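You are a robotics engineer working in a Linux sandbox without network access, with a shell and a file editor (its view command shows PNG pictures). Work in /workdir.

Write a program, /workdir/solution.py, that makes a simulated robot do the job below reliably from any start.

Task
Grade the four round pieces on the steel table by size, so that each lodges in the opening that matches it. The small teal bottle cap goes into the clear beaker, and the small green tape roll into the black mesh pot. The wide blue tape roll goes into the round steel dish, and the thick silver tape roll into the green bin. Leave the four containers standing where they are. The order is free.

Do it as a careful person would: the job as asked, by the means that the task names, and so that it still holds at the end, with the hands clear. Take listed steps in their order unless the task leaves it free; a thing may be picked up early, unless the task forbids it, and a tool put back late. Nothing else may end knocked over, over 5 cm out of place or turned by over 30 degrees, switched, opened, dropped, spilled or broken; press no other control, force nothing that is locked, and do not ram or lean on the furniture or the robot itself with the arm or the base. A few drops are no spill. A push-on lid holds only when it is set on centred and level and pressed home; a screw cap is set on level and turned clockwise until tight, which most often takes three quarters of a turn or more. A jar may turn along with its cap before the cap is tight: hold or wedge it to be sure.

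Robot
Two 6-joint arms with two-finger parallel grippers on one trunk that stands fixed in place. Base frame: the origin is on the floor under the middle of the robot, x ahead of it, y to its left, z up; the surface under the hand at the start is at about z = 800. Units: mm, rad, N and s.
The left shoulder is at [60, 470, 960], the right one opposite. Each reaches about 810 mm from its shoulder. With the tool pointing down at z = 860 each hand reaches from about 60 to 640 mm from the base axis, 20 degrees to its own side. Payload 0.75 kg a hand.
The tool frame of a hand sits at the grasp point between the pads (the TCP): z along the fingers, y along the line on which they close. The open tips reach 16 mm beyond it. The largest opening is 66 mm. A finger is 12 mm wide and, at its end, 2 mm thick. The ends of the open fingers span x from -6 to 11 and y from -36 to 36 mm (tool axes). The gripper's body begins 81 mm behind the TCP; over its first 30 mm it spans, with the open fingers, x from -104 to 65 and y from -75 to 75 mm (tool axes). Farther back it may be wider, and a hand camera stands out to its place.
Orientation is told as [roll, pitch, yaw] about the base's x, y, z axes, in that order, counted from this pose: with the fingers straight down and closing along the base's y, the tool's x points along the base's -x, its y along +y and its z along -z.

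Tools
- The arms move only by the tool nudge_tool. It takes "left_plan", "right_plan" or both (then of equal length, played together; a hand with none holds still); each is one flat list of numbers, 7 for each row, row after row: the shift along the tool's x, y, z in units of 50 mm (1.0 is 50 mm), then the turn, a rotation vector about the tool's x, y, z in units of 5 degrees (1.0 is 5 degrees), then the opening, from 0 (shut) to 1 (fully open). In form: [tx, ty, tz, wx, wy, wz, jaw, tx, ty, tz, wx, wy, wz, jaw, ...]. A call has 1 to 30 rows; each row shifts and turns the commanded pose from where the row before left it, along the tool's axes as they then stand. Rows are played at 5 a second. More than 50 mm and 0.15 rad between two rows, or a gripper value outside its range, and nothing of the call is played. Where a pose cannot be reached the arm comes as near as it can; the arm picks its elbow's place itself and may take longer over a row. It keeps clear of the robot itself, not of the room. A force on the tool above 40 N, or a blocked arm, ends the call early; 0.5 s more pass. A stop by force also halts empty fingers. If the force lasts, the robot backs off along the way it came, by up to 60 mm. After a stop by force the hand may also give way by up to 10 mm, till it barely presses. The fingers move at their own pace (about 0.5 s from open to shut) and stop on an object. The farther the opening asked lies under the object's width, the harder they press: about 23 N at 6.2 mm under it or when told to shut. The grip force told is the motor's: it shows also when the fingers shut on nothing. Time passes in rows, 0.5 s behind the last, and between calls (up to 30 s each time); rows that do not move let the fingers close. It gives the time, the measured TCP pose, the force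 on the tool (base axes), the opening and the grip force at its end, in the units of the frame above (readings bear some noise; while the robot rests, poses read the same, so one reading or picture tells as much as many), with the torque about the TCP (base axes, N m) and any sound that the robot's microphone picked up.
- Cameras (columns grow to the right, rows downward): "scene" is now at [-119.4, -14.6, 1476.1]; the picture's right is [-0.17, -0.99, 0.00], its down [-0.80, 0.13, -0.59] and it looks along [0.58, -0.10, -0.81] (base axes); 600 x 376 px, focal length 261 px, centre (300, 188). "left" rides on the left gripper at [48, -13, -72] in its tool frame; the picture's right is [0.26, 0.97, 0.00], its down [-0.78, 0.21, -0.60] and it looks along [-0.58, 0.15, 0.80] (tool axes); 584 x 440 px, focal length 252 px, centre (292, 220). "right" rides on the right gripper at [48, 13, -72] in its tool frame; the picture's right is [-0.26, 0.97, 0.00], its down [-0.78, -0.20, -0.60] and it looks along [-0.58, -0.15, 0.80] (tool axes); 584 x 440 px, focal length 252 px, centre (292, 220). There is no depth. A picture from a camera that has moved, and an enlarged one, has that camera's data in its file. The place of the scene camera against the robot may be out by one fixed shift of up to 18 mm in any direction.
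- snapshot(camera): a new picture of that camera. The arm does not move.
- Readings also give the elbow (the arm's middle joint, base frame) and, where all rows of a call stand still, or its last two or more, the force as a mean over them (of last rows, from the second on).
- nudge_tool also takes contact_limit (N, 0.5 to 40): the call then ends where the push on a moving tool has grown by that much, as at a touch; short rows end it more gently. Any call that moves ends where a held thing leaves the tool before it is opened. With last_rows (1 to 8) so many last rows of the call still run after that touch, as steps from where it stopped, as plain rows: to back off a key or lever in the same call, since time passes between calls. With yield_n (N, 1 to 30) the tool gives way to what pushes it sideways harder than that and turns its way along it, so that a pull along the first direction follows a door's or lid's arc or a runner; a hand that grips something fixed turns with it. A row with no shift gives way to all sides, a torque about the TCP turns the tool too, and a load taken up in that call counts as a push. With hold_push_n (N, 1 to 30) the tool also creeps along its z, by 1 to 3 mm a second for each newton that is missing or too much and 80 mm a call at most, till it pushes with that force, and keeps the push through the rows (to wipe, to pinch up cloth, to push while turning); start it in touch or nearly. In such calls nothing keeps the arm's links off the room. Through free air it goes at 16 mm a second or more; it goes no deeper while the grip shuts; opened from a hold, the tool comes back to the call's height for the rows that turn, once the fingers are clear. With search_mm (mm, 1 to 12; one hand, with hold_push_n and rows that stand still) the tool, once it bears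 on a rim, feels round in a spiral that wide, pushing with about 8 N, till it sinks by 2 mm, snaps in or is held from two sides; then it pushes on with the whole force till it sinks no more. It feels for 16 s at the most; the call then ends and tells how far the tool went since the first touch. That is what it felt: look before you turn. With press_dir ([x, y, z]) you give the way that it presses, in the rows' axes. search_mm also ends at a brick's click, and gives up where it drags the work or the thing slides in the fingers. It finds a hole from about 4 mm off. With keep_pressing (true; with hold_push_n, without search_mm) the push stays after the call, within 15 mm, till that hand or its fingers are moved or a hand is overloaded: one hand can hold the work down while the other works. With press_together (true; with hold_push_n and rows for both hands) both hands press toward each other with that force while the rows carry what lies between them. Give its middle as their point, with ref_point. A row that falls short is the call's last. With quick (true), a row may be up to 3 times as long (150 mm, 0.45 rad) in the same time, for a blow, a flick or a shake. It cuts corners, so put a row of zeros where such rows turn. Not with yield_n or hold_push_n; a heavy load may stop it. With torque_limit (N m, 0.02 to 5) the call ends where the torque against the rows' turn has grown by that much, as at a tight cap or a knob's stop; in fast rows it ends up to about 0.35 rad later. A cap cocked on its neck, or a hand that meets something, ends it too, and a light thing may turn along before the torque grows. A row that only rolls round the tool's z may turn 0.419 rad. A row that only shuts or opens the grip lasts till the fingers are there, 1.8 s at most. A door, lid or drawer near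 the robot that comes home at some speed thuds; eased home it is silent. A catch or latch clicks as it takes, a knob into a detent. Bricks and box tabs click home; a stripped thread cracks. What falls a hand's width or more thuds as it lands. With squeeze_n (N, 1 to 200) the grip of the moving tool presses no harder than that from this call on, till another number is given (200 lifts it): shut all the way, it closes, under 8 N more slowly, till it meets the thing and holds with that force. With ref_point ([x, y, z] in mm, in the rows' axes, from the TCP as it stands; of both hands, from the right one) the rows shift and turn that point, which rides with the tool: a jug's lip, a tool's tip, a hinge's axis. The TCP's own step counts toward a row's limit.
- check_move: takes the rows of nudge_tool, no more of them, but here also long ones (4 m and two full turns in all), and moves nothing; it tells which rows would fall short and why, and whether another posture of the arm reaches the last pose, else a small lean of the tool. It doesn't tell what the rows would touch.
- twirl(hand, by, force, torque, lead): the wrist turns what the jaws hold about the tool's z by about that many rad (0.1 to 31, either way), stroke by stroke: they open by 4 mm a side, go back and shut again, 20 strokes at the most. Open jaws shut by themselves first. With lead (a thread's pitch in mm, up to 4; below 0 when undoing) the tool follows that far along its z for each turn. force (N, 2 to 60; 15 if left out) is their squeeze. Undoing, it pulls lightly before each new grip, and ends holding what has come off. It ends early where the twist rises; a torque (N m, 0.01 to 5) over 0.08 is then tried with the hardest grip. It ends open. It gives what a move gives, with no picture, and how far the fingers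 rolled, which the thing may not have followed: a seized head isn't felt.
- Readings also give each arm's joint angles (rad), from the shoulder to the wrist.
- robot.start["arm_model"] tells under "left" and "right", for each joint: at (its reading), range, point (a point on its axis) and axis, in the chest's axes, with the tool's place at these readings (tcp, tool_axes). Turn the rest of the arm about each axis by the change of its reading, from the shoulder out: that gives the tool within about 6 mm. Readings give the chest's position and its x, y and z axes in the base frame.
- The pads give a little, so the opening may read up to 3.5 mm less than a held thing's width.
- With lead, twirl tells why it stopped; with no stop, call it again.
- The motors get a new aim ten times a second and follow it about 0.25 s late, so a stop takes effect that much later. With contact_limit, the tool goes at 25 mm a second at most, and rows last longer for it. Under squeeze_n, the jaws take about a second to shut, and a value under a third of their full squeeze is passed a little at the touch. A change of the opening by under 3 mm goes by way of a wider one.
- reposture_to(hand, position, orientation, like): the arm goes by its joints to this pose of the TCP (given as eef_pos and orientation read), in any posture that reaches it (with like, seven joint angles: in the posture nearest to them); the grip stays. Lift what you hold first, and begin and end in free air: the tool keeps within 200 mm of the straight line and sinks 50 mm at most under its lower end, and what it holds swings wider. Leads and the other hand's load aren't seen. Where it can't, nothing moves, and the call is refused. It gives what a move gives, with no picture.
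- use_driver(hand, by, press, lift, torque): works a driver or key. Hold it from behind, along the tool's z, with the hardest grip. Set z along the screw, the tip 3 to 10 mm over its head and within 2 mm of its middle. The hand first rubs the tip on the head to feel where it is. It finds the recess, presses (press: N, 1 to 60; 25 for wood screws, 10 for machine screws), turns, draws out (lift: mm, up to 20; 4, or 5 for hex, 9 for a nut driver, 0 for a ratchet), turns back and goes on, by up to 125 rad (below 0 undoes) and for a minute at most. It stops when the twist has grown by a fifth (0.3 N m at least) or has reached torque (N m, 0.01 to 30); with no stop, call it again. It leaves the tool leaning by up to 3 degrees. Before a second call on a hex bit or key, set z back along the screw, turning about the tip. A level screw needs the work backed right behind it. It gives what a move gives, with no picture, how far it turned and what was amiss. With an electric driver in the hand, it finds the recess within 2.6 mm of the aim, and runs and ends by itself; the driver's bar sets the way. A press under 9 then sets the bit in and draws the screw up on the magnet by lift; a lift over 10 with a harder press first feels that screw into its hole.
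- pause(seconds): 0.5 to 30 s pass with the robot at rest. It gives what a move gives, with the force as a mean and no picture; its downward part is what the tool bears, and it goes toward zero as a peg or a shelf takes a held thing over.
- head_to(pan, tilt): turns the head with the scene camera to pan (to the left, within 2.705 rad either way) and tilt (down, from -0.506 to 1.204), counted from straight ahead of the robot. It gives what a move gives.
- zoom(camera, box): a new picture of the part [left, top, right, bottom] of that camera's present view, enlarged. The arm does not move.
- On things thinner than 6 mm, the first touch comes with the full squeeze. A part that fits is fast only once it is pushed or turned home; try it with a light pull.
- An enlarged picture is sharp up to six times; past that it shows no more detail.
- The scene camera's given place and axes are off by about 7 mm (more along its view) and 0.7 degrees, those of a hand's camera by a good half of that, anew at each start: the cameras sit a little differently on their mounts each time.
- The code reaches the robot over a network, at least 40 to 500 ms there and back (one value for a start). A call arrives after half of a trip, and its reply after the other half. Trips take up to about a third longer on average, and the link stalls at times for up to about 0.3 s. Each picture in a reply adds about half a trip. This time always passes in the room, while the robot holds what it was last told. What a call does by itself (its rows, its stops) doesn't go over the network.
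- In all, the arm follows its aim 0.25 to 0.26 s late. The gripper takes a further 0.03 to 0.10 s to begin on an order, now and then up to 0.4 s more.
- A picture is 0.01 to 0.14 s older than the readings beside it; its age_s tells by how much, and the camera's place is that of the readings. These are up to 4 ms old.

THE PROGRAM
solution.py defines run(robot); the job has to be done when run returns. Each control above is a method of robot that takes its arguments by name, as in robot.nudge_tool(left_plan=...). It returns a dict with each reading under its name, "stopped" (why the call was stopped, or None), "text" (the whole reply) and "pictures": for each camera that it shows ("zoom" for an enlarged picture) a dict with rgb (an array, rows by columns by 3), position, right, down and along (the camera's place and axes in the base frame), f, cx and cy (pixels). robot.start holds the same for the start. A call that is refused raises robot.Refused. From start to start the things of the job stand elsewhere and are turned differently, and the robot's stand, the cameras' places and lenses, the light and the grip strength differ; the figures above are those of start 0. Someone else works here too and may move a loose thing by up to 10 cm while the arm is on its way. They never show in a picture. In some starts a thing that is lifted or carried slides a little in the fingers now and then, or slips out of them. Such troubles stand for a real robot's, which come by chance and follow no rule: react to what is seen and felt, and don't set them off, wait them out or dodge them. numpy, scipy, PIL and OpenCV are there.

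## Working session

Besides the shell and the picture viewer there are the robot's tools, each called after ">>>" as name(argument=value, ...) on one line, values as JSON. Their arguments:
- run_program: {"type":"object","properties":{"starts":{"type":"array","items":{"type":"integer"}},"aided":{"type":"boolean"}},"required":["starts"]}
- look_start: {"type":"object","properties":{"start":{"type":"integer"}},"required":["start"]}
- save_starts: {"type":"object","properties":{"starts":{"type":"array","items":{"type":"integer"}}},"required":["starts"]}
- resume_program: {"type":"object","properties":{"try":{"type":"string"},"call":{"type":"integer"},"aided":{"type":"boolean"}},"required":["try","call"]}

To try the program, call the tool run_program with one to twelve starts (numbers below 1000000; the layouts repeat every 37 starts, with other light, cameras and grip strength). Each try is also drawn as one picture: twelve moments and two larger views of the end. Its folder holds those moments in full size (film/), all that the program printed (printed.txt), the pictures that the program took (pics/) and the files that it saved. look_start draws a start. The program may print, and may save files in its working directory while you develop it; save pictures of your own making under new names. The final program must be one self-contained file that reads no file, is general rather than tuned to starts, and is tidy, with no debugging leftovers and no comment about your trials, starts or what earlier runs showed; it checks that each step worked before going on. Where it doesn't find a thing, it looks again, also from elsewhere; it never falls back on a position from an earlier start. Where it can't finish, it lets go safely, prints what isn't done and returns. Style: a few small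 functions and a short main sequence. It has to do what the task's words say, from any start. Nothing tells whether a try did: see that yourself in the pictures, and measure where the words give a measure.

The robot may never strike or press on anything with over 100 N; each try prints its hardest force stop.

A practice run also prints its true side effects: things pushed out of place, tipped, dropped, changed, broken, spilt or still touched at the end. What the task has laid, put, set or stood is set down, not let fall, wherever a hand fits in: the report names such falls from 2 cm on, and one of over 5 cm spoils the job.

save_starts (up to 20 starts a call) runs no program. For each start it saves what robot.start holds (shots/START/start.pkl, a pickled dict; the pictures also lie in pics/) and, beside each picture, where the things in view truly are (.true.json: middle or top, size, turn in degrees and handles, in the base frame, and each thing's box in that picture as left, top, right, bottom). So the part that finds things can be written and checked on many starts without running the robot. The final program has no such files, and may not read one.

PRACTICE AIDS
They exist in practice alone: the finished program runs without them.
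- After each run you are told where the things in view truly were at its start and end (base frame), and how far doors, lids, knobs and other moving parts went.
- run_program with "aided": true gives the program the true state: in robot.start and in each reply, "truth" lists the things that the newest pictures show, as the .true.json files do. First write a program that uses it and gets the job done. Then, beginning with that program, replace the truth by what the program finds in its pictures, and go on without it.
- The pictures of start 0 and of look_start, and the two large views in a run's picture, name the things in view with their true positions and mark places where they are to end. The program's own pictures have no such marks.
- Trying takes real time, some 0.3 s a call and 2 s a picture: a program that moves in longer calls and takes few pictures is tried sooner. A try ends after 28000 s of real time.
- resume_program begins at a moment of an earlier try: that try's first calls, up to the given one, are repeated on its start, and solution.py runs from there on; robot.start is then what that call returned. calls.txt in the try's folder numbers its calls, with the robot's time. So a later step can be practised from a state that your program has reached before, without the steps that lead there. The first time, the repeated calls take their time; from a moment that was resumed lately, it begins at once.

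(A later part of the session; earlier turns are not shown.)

```bash
cd /workdir/runs/002_start0; ls . pics film; cat calls.txt; grep -v -E "^(right_|chest|head)" printed.txt | cut -c1-400
```

```text
.:
calls.txt
film
film.png
pics
printed.txt
solution.py

film:
00_0s.png
01_5s.png
02_5s.png
03_8s.png
04_13s.png
05_13s.png
06_15s.png
07_15s.png
08_18s.png
09_23s.png
10_23s.png
11_27s.png

pics:
000_left.json
000_left.png
000_right.json
000_right.png
000_scene.json
000_scene.png
001_zoom.json
001_zoom.png
002_zoom.json
002_zoom.png
003_zoom.json
003_zoom.png
004_zoom.json
004_zoom.png
009_scene.json
009_scene.png
010_zoom.json
010_zoom.png
013_scene.json
013_scene.png
014_zoom.json
014_zoom.png
016_scene.json
016_scene.png
017_zoom.json
017_zoom.png
019_scene.json
019_scene.png
020_zoom.json
020_zoom.png
022_scene.json
022_scene.png
023_zoom.json
023_zoom.png
1 0.2 s zoom
2 0.8 s zoom
3 1.4 s zoom
4 2.0 s zoom
5 5.1 s nudge_tool
6 6.2 s nudge_tool
7 7.3 s nudge_tool
8 7.7 s snapshot
9 8.3 s zoom
10 8.9 s check_move
11 12.6 s nudge_tool
12 13.0 s snapshot
13 13.5 s zoom
14 15.1 s nudge_tool
15 15.4 s snapshot
16 16.1 s zoom
17 17.6 s nudge_tool
18 18.0 s snapshot
19 18.5 s zoom
20 22.4 s nudge_tool
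21 22.8 s snapshot
22 23.4 s zoom
23 25.0 s pause
24 26.6 s head_to
[{'name': 'lid', 'centre': [400.0, -81.0, 812.0], 'size': [40.0, 40.0, 24.0], 'yaw': -90.0, 'tilt': 0, 'foot_top_z': [800.0, 824.0]}, {'name': 'lab beaker', 'centre': [506.0, -71.0, 847.0], 'size': [75.0, 71.0, 95.0], 'yaw': 103.0, 'tilt': 0, 'foot_top_z': [800.0, 895.0]}, {'name': 'insulating tape', 'centre': [406.0, -177.0, 809.0], 'size': [62.0, 62.0, 19.0], 'yaw': 130.0, 'tilt': 0, 'foot_top_z
== zoom ['stopped', 'text', '3.33 times; it has an f, cx and cy of its own', 'truth', 'pictures'] ['zoom']
3.33 times; it has an f, cx and cy of its own
{'position': array([-119.4,  -14.7, 1476.1]), 'right': array([-0.1648, -0.9863,  0.    ]), 'down': array([-0.7954,  0.1329, -0.5913]), 'along': array([ 0.5832, -0.0974, -0.8064]), 'f': 869.5, 'cx': 266.7, 'cy': 189.7, 'age_s': 0.036, 'rgb': (376, 600, 3)}
== zoom ['stopped', 'text', '4.70 times; it has an f, cx and cy of its own', 'truth', 'pictures'] ['zoom']
4.70 times; it has an f, cx and cy of its own
{'position': array([-119.4,  -14.7, 1476.1]), 'right': array([-0.1648, -0.9863,  0.    ]), 'down': array([-0.7954,  0.1329, -0.5913]), 'along': array([ 0.5832, -0.0974, -0.8064]), 'f': 1225.9, 'cx': 276.5, 'cy': 437.1, 'age_s': 0.041, 'rgb': (376, 600, 3)}
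== move ['stopped', 'text', 'clock', 'left_eef_pos', 'left_orientation', 'left_ft_force', 'left_wrist_torque', 'left_opening', 'left_finger_force', 'left_joint angles', 'left_elbow', 'right_eef_pos', 'right_orientation', 'right_ft_force', 'right_wrist_torque', 'right_opening', 'right_finger_force', 'right_joint angles', 'right_elbow', "left joints allow a turn about the tool's z of", 'chest positi
clock: 5.1
left_eef_pos: [298.9, 105.3, 997.5]
left_orientation: [0.019, 0.0, 0.003]
left_ft_force: [-7.9, 13.0, -3.2]
left_wrist_torque: [0.35, 0.21, 0.0]
left_opening: 66.0
left_finger_force: 0.1
left_joint angles: [0.995, 0.284, 0.0, 1.4, -0.01, 1.473, 0.998]
left_elbow: [137.0, 351.0, 1231.1]
left joints allow a turn about the tool's z of: [4.014, -1.92]
== still ['stopped', 'text', 'clock', 'left_eef_pos', 'left_orientation', 'left_ft_force', 'left_mean force', 'left_wrist_torque', 'left_opening', 'left_finger_force', 'left_joint angles', 'left_elbow', 'right_eef_pos', 'right_orientation', 'right_ft_force', 'right_mean force', 'right_wrist_torque', 'right_opening', 'right_finger_force', 'right_joint angles', 'right_elbow', "left joints allow a tu
clock: 6.2
left_eef_pos: [299.2, 104.0, 997.0]
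left_orientation: [0.016, -0.004, 0.004]
left_ft_force: [-7.6, 12.3, -3.2]
left_mean force: [-7.44, 12.84, -3.11]
left_wrist_torque: [0.32, 0.2, -0.04]
left_opening: 66.0
left_finger_force: 0.1
left_joint angles: [0.997, 0.286, 0.0, 1.398, -0.01, 1.47, 1.0]
left_elbow: [137.0, 351.0, 1231.1]
left joints allow a turn about the tool's z of: [4.014, -1.92]
== still ['stopped', 'text', 'clock', 'left_eef_pos', 'left_orientation', 'left_ft_force', 'left_mean force', 'left_wrist_torque', 'left_opening', 'left_finger_force', 'left_joint angles', 'left_elbow', 'right_eef_pos', 'right_orientation', 'right_ft_force', 'right_mean force', 'right_wrist_torque', 'right_opening', 'right_finger_force', 'right_joint angles', 'right_elbow', "left joints allow a tu
clock: 7.3
left_eef_pos: [299.3, 103.8, 997.2]
left_orientation: [0.016, -0.004, 0.004]
left_ft_force: [-6.3, 11.7, -2.3]
left_mean force: [-6.4, 11.51, -1.99]
left_wrist_torque: [0.32, 0.23, 0.01]
left_opening: 66.0
left_finger_force: 0.0
left_joint angles: [0.997, 0.286, 0.0, 1.398, -0.01, 1.47, 1.0]
left_elbow: [137.0, 351.0, 1231.1]
left joints allow a turn about the tool's z of: [4.014, -1.92]
== check ['stopped', 'text', 'every row is in reach', 'truth', 'pictures'] []
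every row is in reach
== move ['stopped', 'text', 'clock', 'left_eef_pos', 'left_orientation', 'left_ft_force', 'left_wrist_torque', 'left_opening', 'left_finger_force', 'left_joint angles', 'left_elbow', 'right_eef_pos', 'right_orientation', 'right_ft_force', 'right_wrist_torque', 'right_opening', 'right_finger_force', 'right_joint angles', 'right_elbow', "left joints allow a turn about the tool's z of", 'chest positi
clock: 12.6
left_eef_pos: [329.8, 99.8, 1130.0]
left_orientation: [0.944, -1.569, -0.946]
left_ft_force: [2.0, -1.4, 5.4]
left_wrist_torque: [-0.03, 0.3, -0.35]
left_opening: 66.0
left_finger_force: 0.0
left_joint angles: [1.384, 0.14, 0.0, 1.838, -1.644, 1.396, 1.979]
left_elbow: [79.0, 371.0, 1249.0]
left joints allow a turn about the tool's z of: [4.887, -1.047]
== move ['stopped', 'text', 'clock', 'left_eef_pos', 'left_orientation', 'left_ft_force', 'left_mean force', 'left_wrist_torque', 'left_opening', 'left_finger_force', 'left_joint angles', 'left_elbow', 'right_eef_pos', 'right_orientation', 'right_ft_force', 'right_mean force', 'right_wrist_torque', 'right_opening', 'right_finger_force', 'right_joint angles', 'right_elbow', "left joints allow a tur
clock: 15.1
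left_eef_pos: [329.6, 100.2, 1130.8]
left_orientation: [2.78, -1.558, -2.78]
left_ft_force: [1.9, 0.7, 4.3]
left_mean force: [1.64, -0.55, 4.65]
left_wrist_torque: [0.02, 0.18, -0.35]
left_opening: 40.0
left_finger_force: 0.1
left_joint angles: [1.384, 0.141, 0.0, 1.84, -1.656, 1.405, 1.984]
left_elbow: [79.0, 370.3, 1249.0]
left joints allow a turn about the tool's z of: [4.887, -1.047]
== move ['stopped', 'text', 'clock', 'left_eef_pos', 'left_orientation', 'left_ft_force', 'left_mean force', 'left_wrist_torque', 'left_opening', 'left_finger_force', 'left_joint angles', 'left_elbow', 'right_eef_pos', 'right_orientation', 'right_ft_force', 'right_mean force', 'right_wrist_torque', 'right_opening', 'right_finger_force', 'right_joint angles', 'right_elbow', "left joints allow a tur
clock: 17.6
left_eef_pos: [329.4, 100.2, 1130.3]
left_orientation: [2.67, -1.559, -2.67]
left_ft_force: [0.3, 2.3, 3.9]
left_mean force: [1.07, 2.18, 3.23]
left_wrist_torque: [-0.02, 0.15, -0.34]
left_opening: 0.0
left_finger_force: 18.3
left_joint angles: [1.384, 0.143, 0.0, 1.841, -1.656, 1.405, 1.984]
left_elbow: [79.1, 370.0, 1247.8]
left joints allow a turn about the tool's z of: [4.887, -1.047]
== move ['stopped', 'text', 'clock', 'left_eef_pos', 'left_orientation', 'left_ft_force', 'left_wrist_torque', 'left_opening', 'left_finger_force', 'left_joint angles', 'left_elbow', 'right_eef_pos', 'right_orientation', 'right_ft_force', 'right_wrist_torque', 'right_opening', 'right_finger_force', 'right_joint angles', 'right_elbow', "left joints allow a turn about the tool's z of", 'chest positi
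clock: 22.4
left_eef_pos: [329.4, 99.8, 1129.5]
left_orientation: [1.581, 0.005, -1.572]
left_ft_force: [-0.5, -1.3, 2.7]
left_wrist_torque: [0.0, -0.23, 0.25]
left_opening: 0.0
left_finger_force: 18.4
left_joint angles: [1.384, 0.143, 0.0, 1.843, -1.656, 1.405, 0.417]
left_elbow: [79.1, 370.0, 1247.8]
left joints allow a turn about the tool's z of: [3.316, -2.618]
== pause ['stopped', 'text', 'clock', 'left_eef_pos', 'left_orientation', 'left_ft_force', 'left_mean force', 'left_wrist_torque', 'left_opening', 'left_finger_force', 'left_joint angles', 'left_elbow', 'right_eef_pos', 'right_orientation', 'right_ft_force', 'right_mean force', 'right_wrist_torque', 'right_opening', 'right_finger_force', 'right_joint angles', 'right_elbow', 'chest position', 'ches
clock: 25.0
left_eef_pos: [329.5, 99.9, 1129.2]
left_orientation: [1.581, 0.009, -1.571]
left_ft_force: [-0.5, 1.3, 2.4]
left_mean force: [-0.62, 1.34, 2.37]
left_wrist_torque: [0.01, -0.01, -0.04]
left_opening: 0.0
left_finger_force: 18.0
left_joint angles: [1.384, 0.145, 0.0, 1.843, -1.656, 1.405, 0.415]
left_elbow: [79.1, 370.0, 1247.8]
== head ['stopped', 'text', 'clock', 'left_eef_pos', 'left_orientation', 'left_ft_force', 'left_wrist_torque', 'left_opening', 'left_finger_force', 'left_joint angles', 'left_elbow', 'right_eef_pos', 'right_orientation', 'right_ft_force', 'right_wrist_torque', 'right_opening', 'right_finger_force', 'right_joint angles', 'right_elbow', 'chest position', 'chest axes', 'head pan, tilt', 'truth', 'pic
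clock: 26.6
left_eef_pos: [329.5, 99.9, 1129.0]
left_orientation: [1.581, 0.009, -1.571]
left_ft_force: [-0.1, 1.0, 2.2]
left_wrist_torque: [0.04, -0.01, 0.0]
left_opening: 0.0
left_finger_force: 18.0
left_joint angles: [1.384, 0.145, 0.0, 1.843, -1.656, 1.405, 0.415]
left_elbow: [79.1, 370.0, 1247.8]
```

View /workdir/runs/002_start0/film.png

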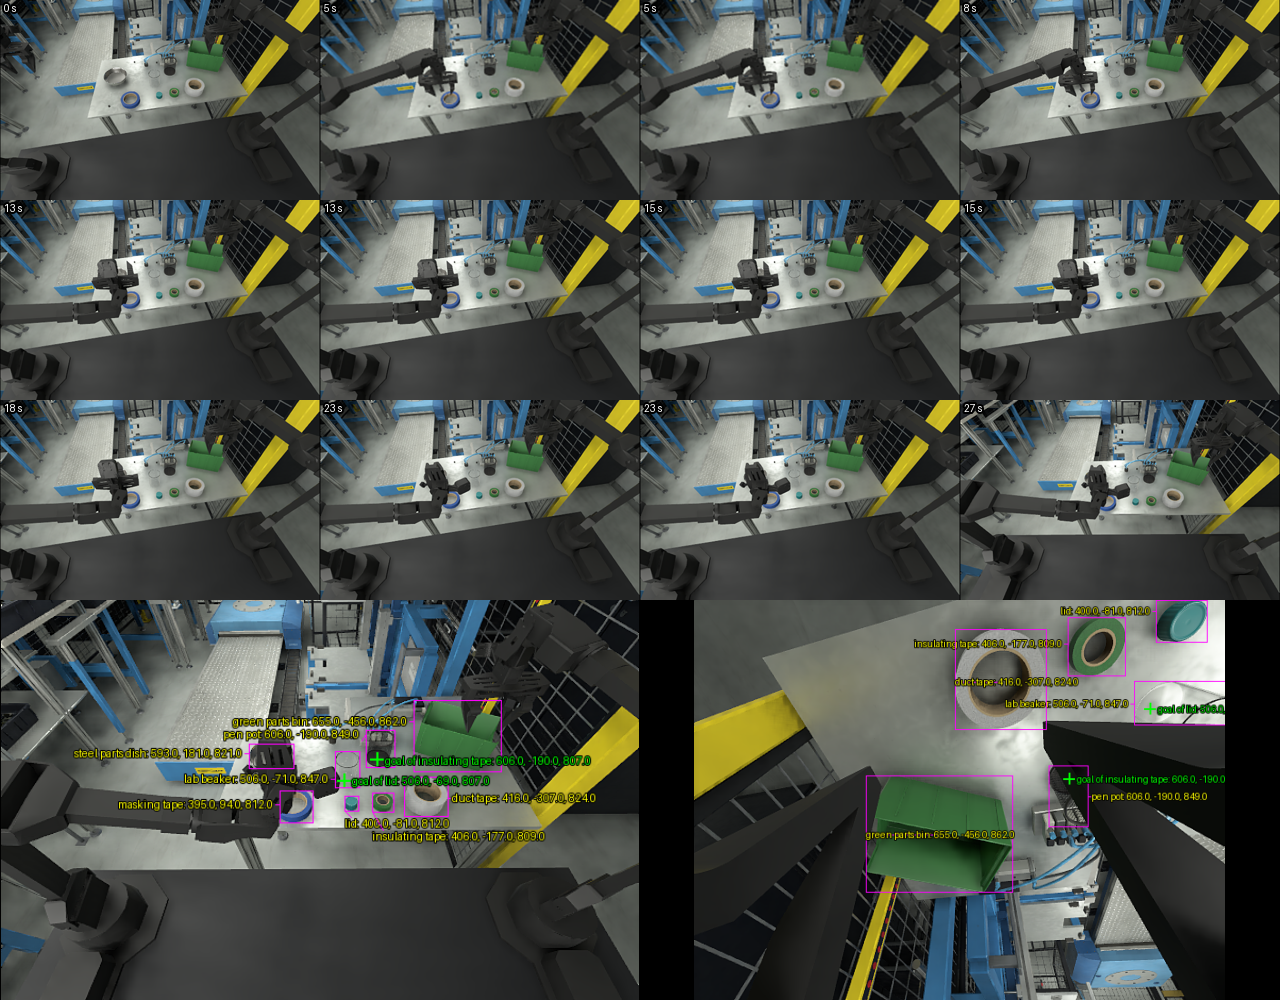

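```bash
cd /workdir; cat > dev/mont.py <<'EOF'
import sys,numpy as np
from PIL import Image, ImageDraw
def mont(files,out,cols=3,scale=1.0,gamma=1.0):
    ims=[Image.open(f).convert('RGB') for f in files]
    w=int(max(i.width for i in ims)*scale);h=int(max(i.height for i in ims)*scale)
    rows=(len(ims)+cols-1)//cols
    M=Image.new('RGB',(w*cols,h*rows))
    for k,(i,f) in enumerate(zip(ims,files)):
        if scale!=1:i=i.resize((int(i.width*scale),int(i.height*scale)),Image.LANCZOS)
        if gamma!=1:i=Image.fromarray((255*(np.asarray(i)/255.)**gamma).astype('uint8'))
        ImageDraw.Draw(i).text((3,3),'/'.join(f.split('/')[-3:]).replace('/pics',''),fill=(255,255,0))
        M.paste(i,((k%cols)*w,(k//cols)*h))
    M.save(out)
if __name__=='__main__':
    mont(sys.argv[5:],sys.argv[1],int(sys.argv[2]),float(sys.argv[3]),float(sys.argv[4]))
EOF
python3 dev/mont.py pics/m.png 2 1.3 0.8 runs/002_start0/pics/00[1-4]_zoom.png runs/002_start0/pics/010_zoom.png runs/002_start0/pics/023_zoom.png
```

```text
(no output)
```

View /workdir/pics/m.png

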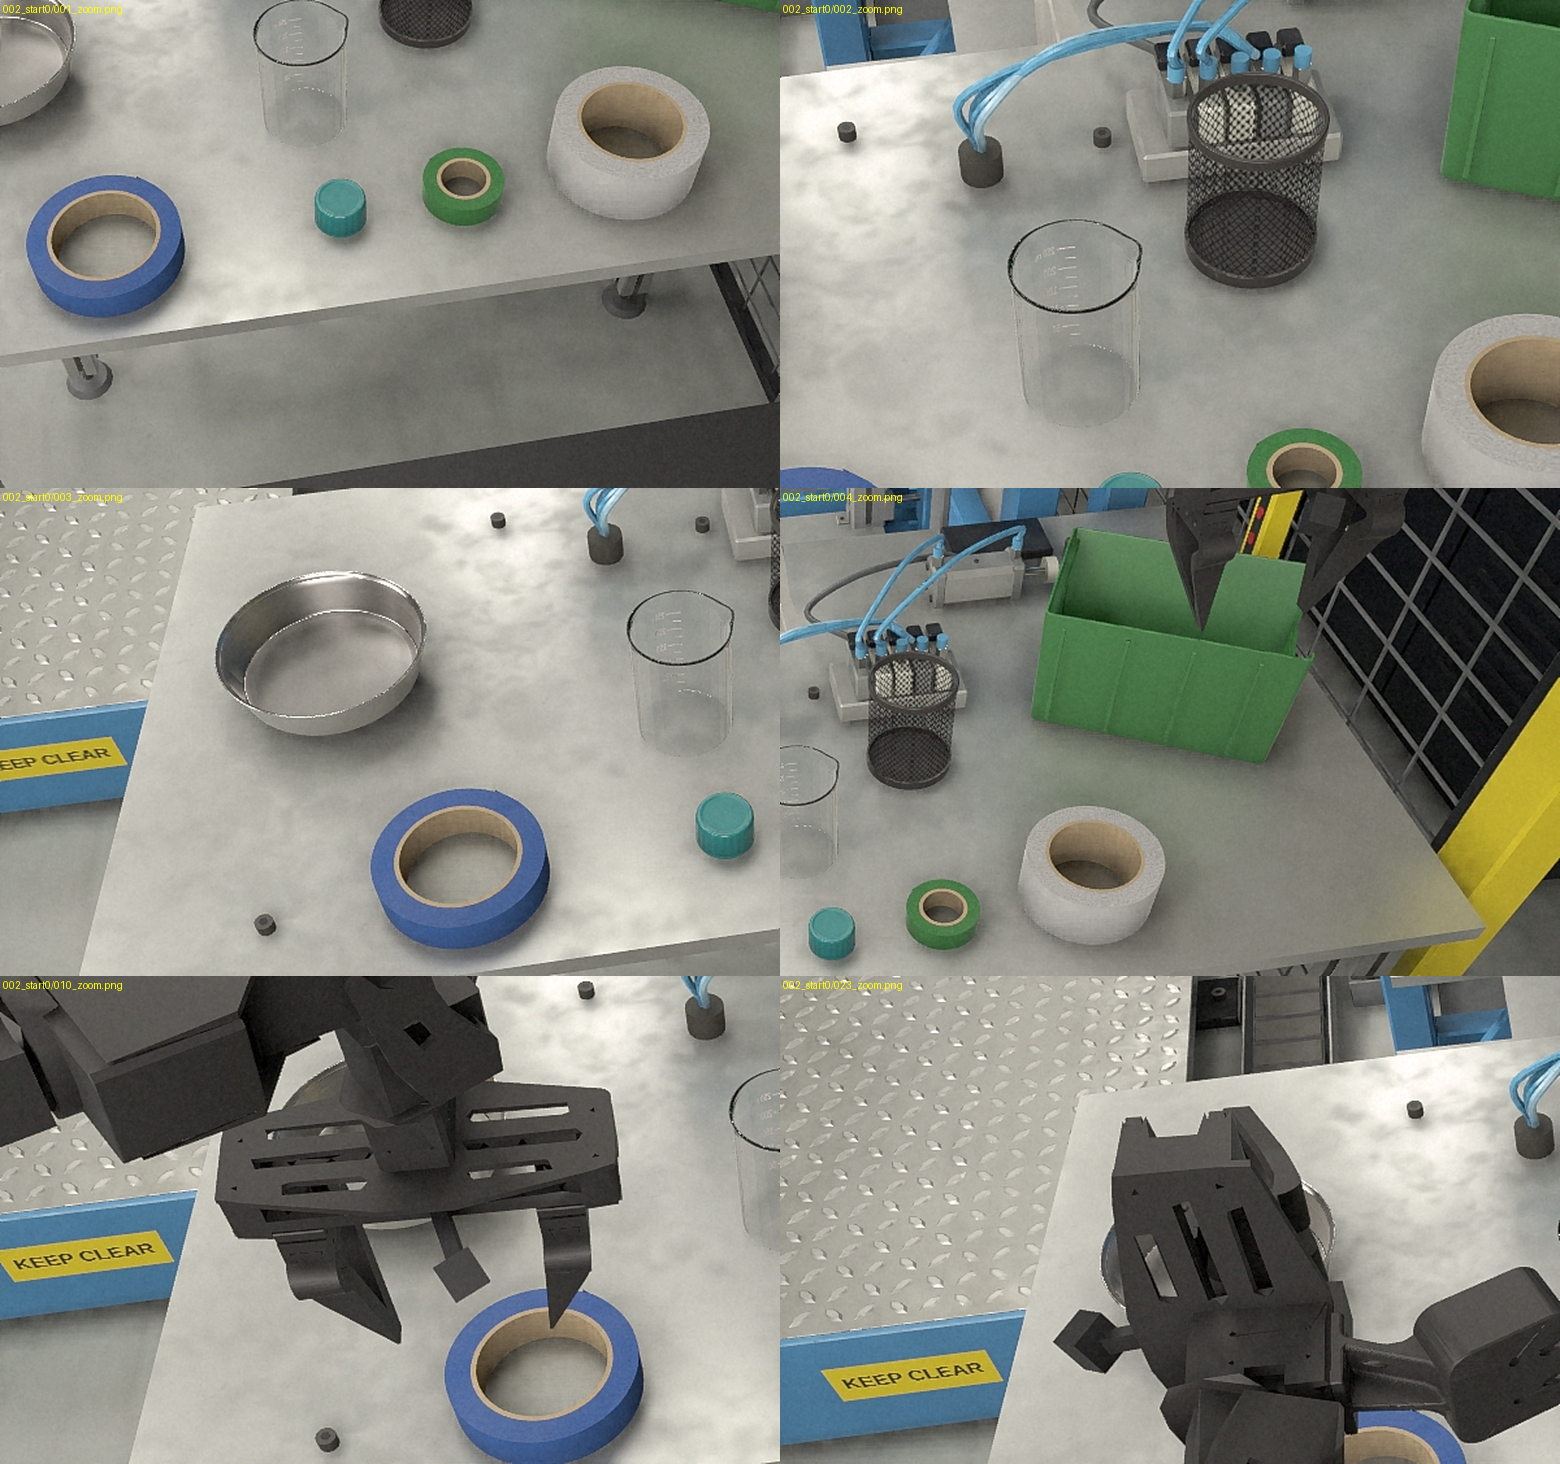

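```bash
cd /workdir && cat > dev/base.py <<'EOF'
import numpy as np, time, pickle
from scipy.spatial.transform import Rotation as Rot
R0=np.diag([-1.,1,-1])
def pose(r,h):
    return np.array(r[h+'_eef_pos']), Rot.from_euler('xyz',r[h+'_orientation']).as_matrix()@R0
def rows(p,R,p1,R1,jaw,step=40,astep=0.12):
    rv=Rot.from_matrix(R.T@R1).as_rotvec()
    n=int(max(1,np.ceil(np.linalg.norm(p1-p)/step),np.ceil(np.linalg.norm(rv)/astep)))
    out=[];Rc=R
    for i in range(n):
        out+=list(Rc.T@(p1-p)/n/50)+list(np.degrees(rv)/n/5)+[jaw]
        Rc=Rc@Rot.from_rotvec(rv/n).as_matrix()
    return [float(v) for v in out]
def E(r,p,y): return Rot.from_euler('xyz',[r,p,y],degrees=True).as_matrix()@R0
def proj(c,P):
    d=np.asarray(P)-c['position']
    z=d@c['along']
    return np.stack([c['cx']+c['f']*(d@c['right'])/z, c['cy']+c['f']*(d@c['down'])/z],-1)
class Arm:
    def __init__(s,robot,h):
        s.robot=robot;s.h=h;s.p,s.R=pose(robot.start,h);s.jaw=1;s.r=robot.start
    def go(s,p=None,R=None,jaw=None,step=40,**kw):
        p=s.p if p is None else np.array(p,float);R=s.R if R is None else R
        if jaw is not None:s.jaw=jaw
        pl=rows(s.p,s.R,p,R,s.jaw,step)
        for i in range(0,len(pl),210):
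            s.r=s.robot.nudge_tool(**{s.h+'_plan':pl[i:i+210]},**kw)
            if s.r['stopped']:break
        s.p,s.R=p,R
        m,M=pose(s.r,s.h)
        print(s.h,'t',s.r['clock'],'cmd',np.round(p,1),'err',np.round(m-p,1),np.round(np.degrees(Rot.from_matrix(M@R.T).as_rotvec()),1),'F',s.r[s.h+'_ft_force'],'open',s.r[s.h+'_opening'],s.r[s.h+'_finger_force'],s.r['stopped'] or '')
        if s.r['stopped']:
            print(s.r['text']); s.p,s.R=m,M
        return s.r
LOG=[]
def keep(tag,r,arm=None):
    c=list(r['pictures'].values())[0]
    LOG.append(dict(tag=tag,cam=c,truth=r.get('truth'),r={k:v for k,v in (arm.r if arm else {}).items() if k not in('pictures','text','arm_model')}))
    return c
def dump(): pickle.dump(LOG,open('log.pkl','wb'))
EOF
cat dev/base.py > solution.py; cat >> solution.py <<'EOF'
def run(robot):
    L=Arm(robot,'left')
    c=robot.start['pictures']['scene']
    p=np.array([300.,0,1020])
    v=p-np.array([0,-40,0])-c['position'];v/=np.linalg.norm(v)
    z=np.array([0,-1.,0]);z-=v*(z@v);z/=np.linalg.norm(z)
    x=v;y=np.cross(z,x)
    R1=np.stack([x,y,z],1)
    def shot(tag):
        p,R=pose(L.r,'left');u,w=proj(c,p-R[:,2]*45)
        keep(tag,robot.zoom(camera='scene',box=[int(u-70),int(w-44),int(u+70),int(w+44)]),L)
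    L.go([300,100,1100],E(0,0,-90))
    L.go(p,R1,1);L.go();shot('front1')
    keep('hand1',robot.snapshot(camera='left'),L)
    L.go(jaw=40/66);shot('front40')
    keep('hand40',robot.snapshot(camera='left'),L)
    L.go(jaw=0);shot('front0')
    keep('hand0',robot.snapshot(camera='left'),L)
    L.go(p,R1@Rot.from_rotvec([0,0,np.pi/2]).as_matrix());L.go();shot('side')
    dump()
EOF
```

```text
(no output)
```

>>> run_program(starts=[0], aided=true)

```text
start 0: the program ran to its end; ended at 17 s after 14 calls; force stops 0; side effects: none; picture: runs/003_start0/film.png
truly, at the start (base frame, mm): lid middle [400.0, -81.0, 812.0], turned -90.0 degrees; lab beaker middle [506.0, -71.0, 847.0], turned 103.0 degrees; insulating tape middle [406.0, -177.0, 809.0], turned 130.0 degrees; pen pot middle [606.0, -190.0, 849.0], turned 35.0 degrees; masking tape middle [395.0, 94.0, 812.0], turned 61.0 degrees; steel parts dish middle [593.0, 181.0, 821.0], turned 38.0 degrees; duct tape middle [416.0, -307.0, 824.0], turned 14.0 degrees; green parts bin middle [655.0, -456.0, 862.0], turned -27.0 degrees
truly, at the end (base frame, mm): lid middle [400.0, -81.0, 812.0], turned -90.0 degrees; lab beaker middle [506.0, -71.0, 847.0], turned 103.0 degrees; insulating tape middle [406.0, -177.0, 809.0], turned 130.0 degrees; pen pot middle [606.0, -190.0, 849.0], turned 35.0 degrees; masking tape middle [395.0, 94.0, 812.0], turned 61.0 degrees; steel parts dish middle [593.0, 181.0, 821.0], turned 38.0 degrees; duct tape middle [416.0, -307.0, 824.0], turned 14.0 degrees; green parts bin middle [655.0, -456.0, 862.0], turned -27.0 degrees
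left t 3.5 cmd [ 300.  100. 1100.] err [ 0.8  1.6 -1.9] [ 0.6 -0.7  0.5] F [-9.7, 16.0, -10.7] open 66.0 0.1 
left t 7.0 cmd [ 300.    0. 1020.] err [0.3 9.3 9.3] [8.3 2.3 2.8] F [-0.8, -2.2, 5.2] open 66.0 0.1 
left t 8.1 cmd [ 300.    0. 1020.] err [1.1 9.4 8.6] [8.2 2.4 2.8] F [-0.4, -2.1, 6.5] open 66.0 0.0 
left t 10.6 cmd [ 300.    0. 1020.] err [0.9 9.7 7.9] [8.3 2.6 2.7] F [-4.1, 1.9, 3.7] open 40.0 0.2 
left t 13.2 cmd [ 300.    0. 1020.] err [1.  9.8 7.5] [8.4 2.6 2.7] F [-2.5, 1.2, 3.3] open 0.0 18.1 
left t 15.5 cmd [ 300.    0. 1020.] err [-0.2 10.2  5.8] [ 0.1 90.4 14.6] F [-5.3, 5.0, 0.2] open 0.0 17.7 
left t 16.6 cmd [ 300.    0. 1020.] err [ 0.  10.2  5.8] [ 0.1 90.2 14.6] F [-4.5, 3.9, 1.0] open 0.0 18.6
```

```bash
cd /workdir; ls runs/003_start0 runs/003_start0/pics; python3 dev/mont.py pics/m.png 3 1 0.7 $(ls runs/003_start0/pics/*.png | grep -v 000_)
```

```text
runs/003_start0:
calls.txt
film
film.png
log.pkl
pics
printed.txt
solution.py

runs/003_start0/pics:
000_left.json
000_left.png
000_right.json
000_right.png
000_scene.json
000_scene.png
005_zoom.json
005_zoom.png
006_left.json
006_left.png
008_zoom.json
008_zoom.png
009_left.json
009_left.png
012_zoom.json
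012_zoom.png
013_left.json
013_left.png
016_zoom.json
016_zoom.png
```

View /workdir/pics/m.png

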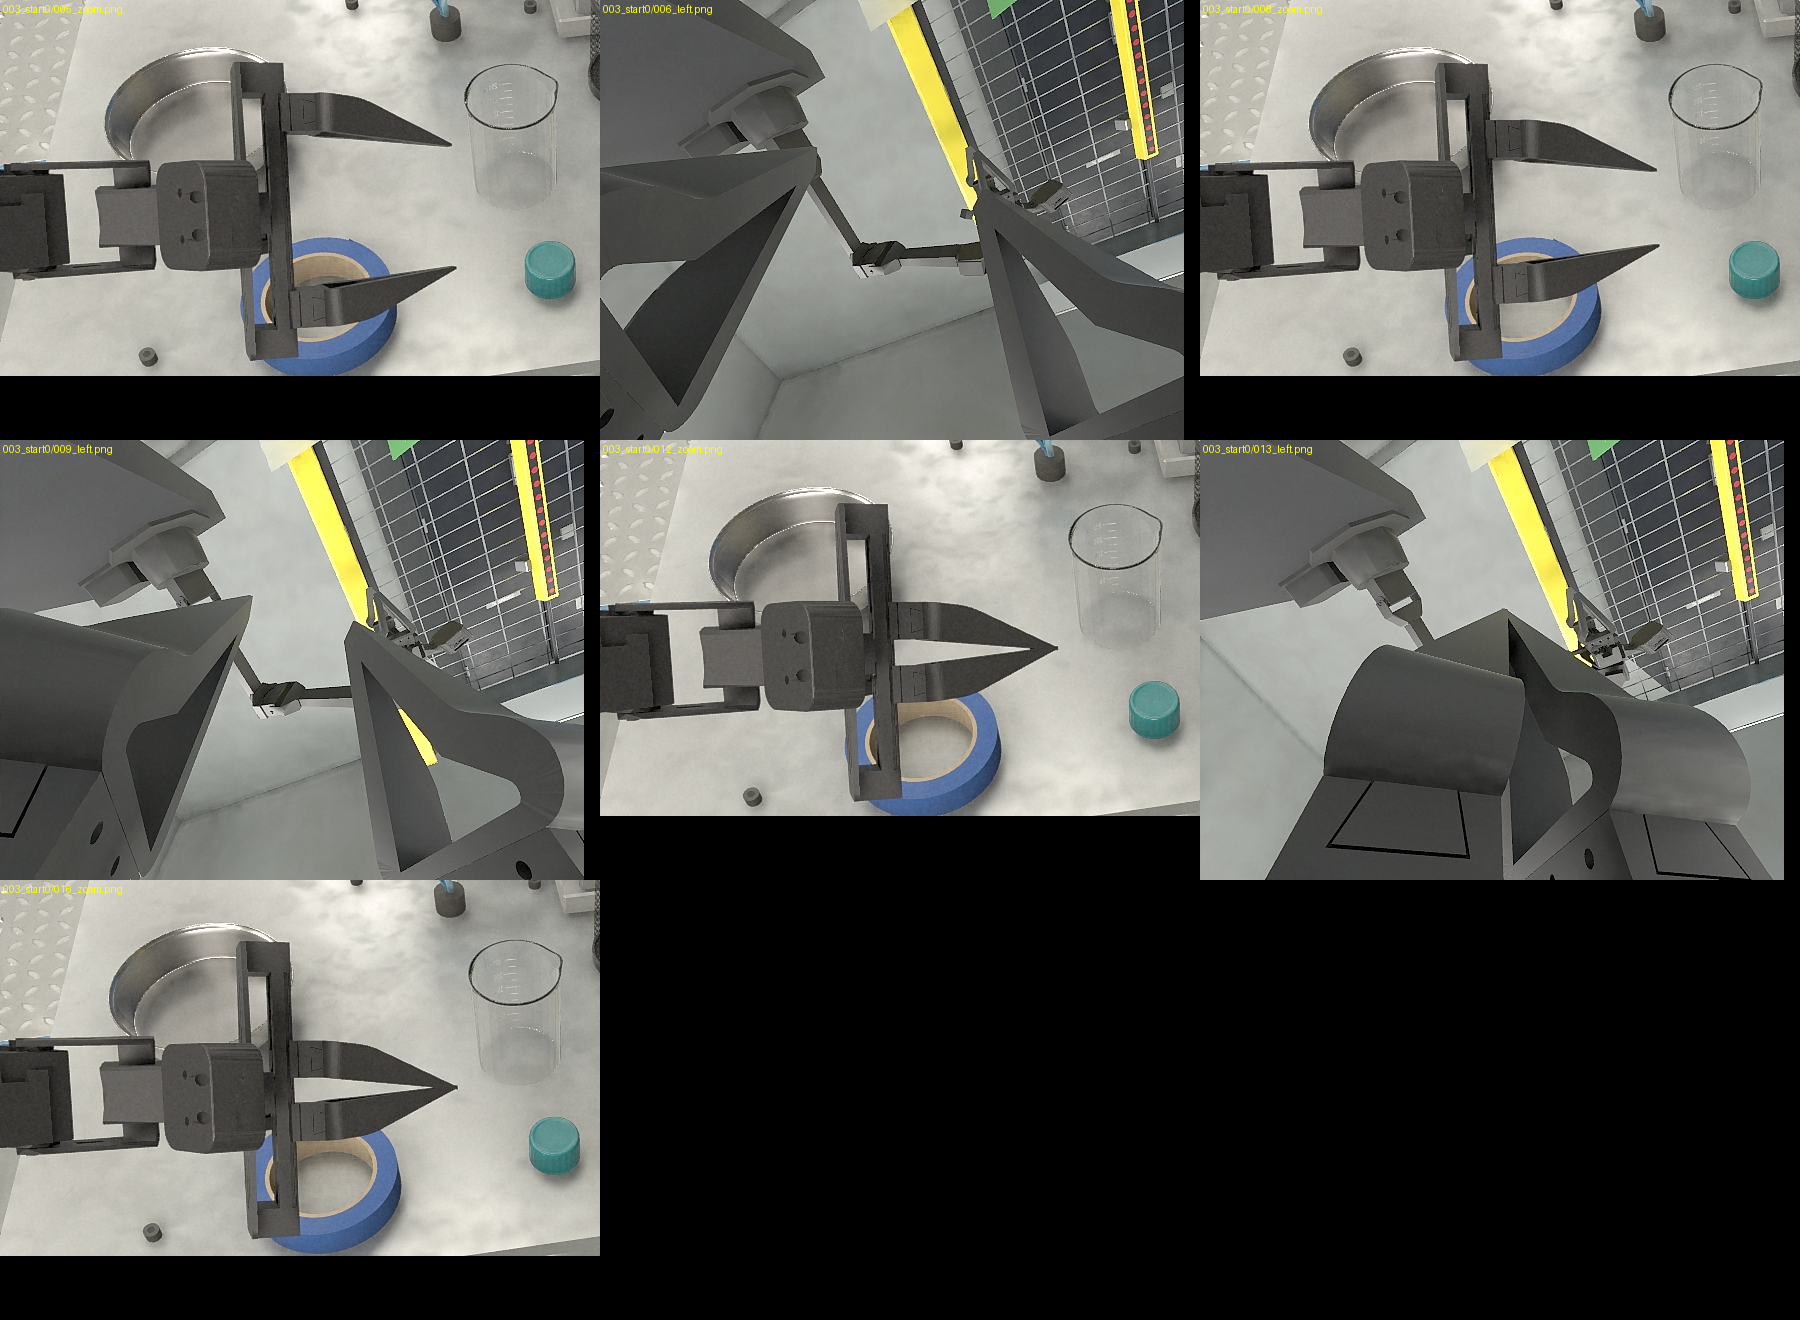

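```bash
cd /workdir && cat dev/base.py > solution.py; cat >> solution.py <<'EOF'
def run(robot):
    L=Arm(robot,'left');Rt=Arm(robot,'right')
    T={t['name']:np.array(t['centre']) for t in robot.start['truth']}
    c=robot.start['pictures']['scene']
    p=np.array([300.,0,1020])
    v=p-np.array([0,-40,0])-c['position'];v/=np.linalg.norm(v)
    z=np.array([0,-1.,0]);z-=v*(z@v);z/=np.linalg.norm(z)
    x=v;y=np.cross(z,x)
    R1=np.stack([x,y,z],1)
    def shot(tag):
        p,R=pose(L.r,'left');u,w=proj(c,p-R[:,2]*45)
        keep(tag,robot.zoom(camera='scene',box=[int(u-70),int(w-44),int(u+70),int(w+44)]),L)
    L.go([300,100,1100],E(0,0,-90))
    L.go(p,R1@Rot.from_rotvec([0,0,-np.pi/2]).as_matrix(),0);L.go();shot('side')
    L.go([300,300,1100],E(0,0,-45),1)
    A=Rt
    def snap(tag): keep(tag,robot.snapshot(camera=A.h),A)
    def yawat(p): return np.degrees(np.arctan2(p[1]-(470 if A.h=='left' else -470),p[0]-60))
    # cap
    q=T['lid'];y=yawat(q)
    for z in (1000,920,870):
        A.go([q[0],q[1],z],E(0,0,y),1);A.go();snap('cap%d'%z)
    A.go([q[0],q[1],828],step=15);A.go();snap('capgrasp')
    A.go(jaw=0,squeeze_n=15);snap('capheld')
    A.go([q[0],q[1],960],step=25);snap('caplift')
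    q=T['lab beaker'];y=yawat(q)
    A.go([q[0],q[1],960],E(0,-15,y),step=25);A.go();snap('overbeaker')
    A.go([q[0],q[1],925],step=15);A.go();snap('overbeaker')
    A.go([q[0],q[1],905],step=10,contact_limit=6);A.go();snap('inbeaker')
    A.go(jaw=46/66);snap('released')
    A.go([q[0],q[1],960],step=25);snap('after')
    # green
    q=T['insulating tape'];y=yawat(q);R=E(0,0,y)
    q=q+R[:,1]*23
    for z in (960,870):
        A.go([q[0],q[1],z],R,0.5);A.go();snap('green%d'%z)
    A.go([q[0],q[1],823],step=15);A.go();snap('grasp')
    A.go(jaw=0,squeeze_n=20);snap('held')
    A.go([q[0],q[1],960],step=25);snap('lift')
    q=T['pen pot'];y=yawat(q);R=E(0,-15,y);q=q+R[:,1]*22
    A.go([q[0],q[1],960],R,step=25);A.go();snap('overpot')
    A.go([q[0],q[1],912],step=10,contact_limit=6);A.go();snap('inpot')
    A.go(jaw=22/66);snap('released')
    A.go([q[0],q[1],960],step=25);snap('after')
    # duct
    q=T['duct tape'];y=yawat(q);R=E(0,0,y)
    q=q+R[:,1]*48
    for z in (960,900):
        A.go([q[0],q[1],z],R,0.8);A.go();snap('duct%d'%z)
    A.go([q[0],q[1],840],step=15);A.go();snap('grasp')
    A.go(jaw=0,squeeze_n=200);snap('held')
    A.go([q[0],q[1],1000],step=25);snap('lift')
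    keep('s',robot.zoom(camera='scene',box=[280,60,460,200]),A)
    q=T['green parts bin'];R=E(0,-10,-27);q=q+R[:,1]*48
    A.go([q[0],q[1],1000],R,step=25);A.go();snap('overbin')
    A.go([q[0],q[1],880],step=10,contact_limit=8);A.go();snap('inbin')
    keep('s',robot.zoom(camera='scene',box=[280,60,460,200]),A)
    A.go(jaw=32/66);snap('released')
    A.go([q[0],q[1],1000],step=25);snap('after')
    dump()
EOF
```

```text
(no output)
```

>>> run_program(starts=[0], aided=true)

```text
start 0: the program ran to its end; ended at 102 s after 82 calls; force stops 0; side effects: none; picture: runs/004_start0/film.png
truly, at the start (base frame, mm): lid middle [400.0, -81.0, 812.0], turned -90.0 degrees; lab beaker middle [506.0, -71.0, 847.0], turned 103.0 degrees; insulating tape middle [406.0, -177.0, 809.0], turned 130.0 degrees; pen pot middle [606.0, -190.0, 849.0], turned 35.0 degrees; masking tape middle [395.0, 94.0, 812.0], turned 61.0 degrees; steel parts dish middle [593.0, 181.0, 821.0], turned 38.0 degrees; duct tape middle [416.0, -307.0, 824.0], turned 14.0 degrees; green parts bin middle [655.0, -456.0, 862.0], turned -27.0 degrees
truly, at the end (base frame, mm): lab beaker middle [506.0, -71.0, 847.0], turned 103.0 degrees; insulating tape middle [610.0, -187.0, 813.0], turned 121.0 degrees; pen pot middle [606.0, -190.0, 849.0], turned 35.0 degrees; masking tape middle [395.0, 94.0, 812.0], turned 61.0 degrees; steel parts dish middle [593.0, 181.0, 821.0], turned 38.0 degrees; duct tape middle [672.0, -462.0, 828.0], turned 151.0 degrees; green parts bin middle [665.0, -462.0, 862.0], turned -27.0 degrees
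 0.1 
right t 78.9 cmd [ 396.  -263.4  900. ] err [ 4.5  0.2 11.5] [ 0.5 -1.1 -0.4] F [3.2, 0.0, 5.7] open 52.8 0.1 
right t 80.0 cmd [ 396.  -263.4  900. ] err [ 4.1  0.4 10.1] [ 0.5 -1.1 -0.5] F [2.7, 1.3, 6.5] open 52.8 0.1 
right t 82.2 cmd [ 396.  -263.4  840. ] err [ 4.7  1.3 11.6] [ 0.5 -1.1 -0.4] F [3.6, 2.2, 5.9] open 52.8 0.0 
right t 83.4 cmd [ 396.  -263.4  840. ] err [ 4.8  1.5 11.1] [ 0.5 -1.1 -0.4] F [2.8, 1.2, 5.7] open 52.8 0.0 
right t 85.4 cmd [ 396.  -263.4  840. ] err [ 4.   1.1 10. ] [ 0.5 -0.9 -0.4] F [-4.8, -2.5, 3.3] open 18.4 22.9 
right t 88.3 cmd [ 396.  -263.4 1000. ] err [ -0.3  -2.4 -11.2] [-0.9  1.4 -0.5] F [-0.2, -0.3, -12.1] open 18.4 22.6 
right t 92.7 cmd [ 676.8 -413.2 1000. ] err [-40.5  22.7   7. ] [0.7 0.9 7.5] F [-1.9, 0.6, 0.9] open 18.2 22.7 
right t 94.0 cmd [ 676.8 -413.2 1000. ] err [-40.6  22.6   6.5] [0.6 1.  7.5] F [0.0, 0.8, 2.5] open 18.2 22.9 
right t 95.8 cmd [ 676.8 -413.2  880. ] err [-40.1  22.3 105. ] [0.5 2.8 7.4] F [-0.6, -0.4, -5.7] open 18.4 23.4 stopped in row 1 (right hand): the force on the tool changed by as much as was asked; the commanded pose now lies on the row's line, as far along as the tool got
clock: 95.8
left_eef_pos: [300.6, 299.7, 1098.4]
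left_orientation: [0.009, 0.007, -0.778]
left_ft_force: [-0.5, -0.1, 0.4]
left_wrist_torque: [0.01, 0.01, 0.02]
left_opening: 65.6
left_finger_force: 0.0
left_joint angles: [0.623, -0.202, 0.0, 1.665, -0.01, 1.686, -0.159]
left_elbow: [58.1, 471.2, 1266.2]
right_eef_pos: [636.7, -390.9, 985.0]
right_orientation: [-0.012, -0.126, -0.34]
right_ft_force: [-0.6, -0.4, -5.7]
right_wrist_torque: [0.23, -0.4, 0.02]
right_opening: 18.4
right_finger_force: 23.4
right_joint angles: [0.161, 0.92, 0.0, 0.351, -0.072, 1.766, 0.483]
right_elbow: [331.0, -425.9, 1094.1]
right joints allow a turn about the tool's z of: [2.443, -3.491]
chest position: [0.1, 0.1, 960.1]
chest axes: [[1.0, 0.0, -0.0001], [0.0, 1.0, 0.0], [0.0001, 0.0, 1.0]]
head pan, tilt: [-0.166, 0.937]
stopped in row 1 (right hand): the force on the tool changed by as much as was asked; the commanded pose now lies on the row's line, as far along as the tool got
right t 96.9 cmd [ 636.7 -390.9  985. ] err [ 0.  -0.1  0.2] [0. 0. 0.] F [7.2, 1.2, -3.6] open 18.4 22.9 
right t 99.6 cmd [ 636.7 -390.9  985. ] err [-0.6 -1.2  9.7] [-0.  -0.5 -0.3] F [-12.6, -1.1, -5.8] open 32.2 0.1 
right t 101.4 cmd [ 676.8 -413.2 1000. ] err [-40.3  20.7   5.1] [ 0.2 -1.8 -0.2] F [-13.1, -1.5, -1.0] open 32.2 0.0
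```

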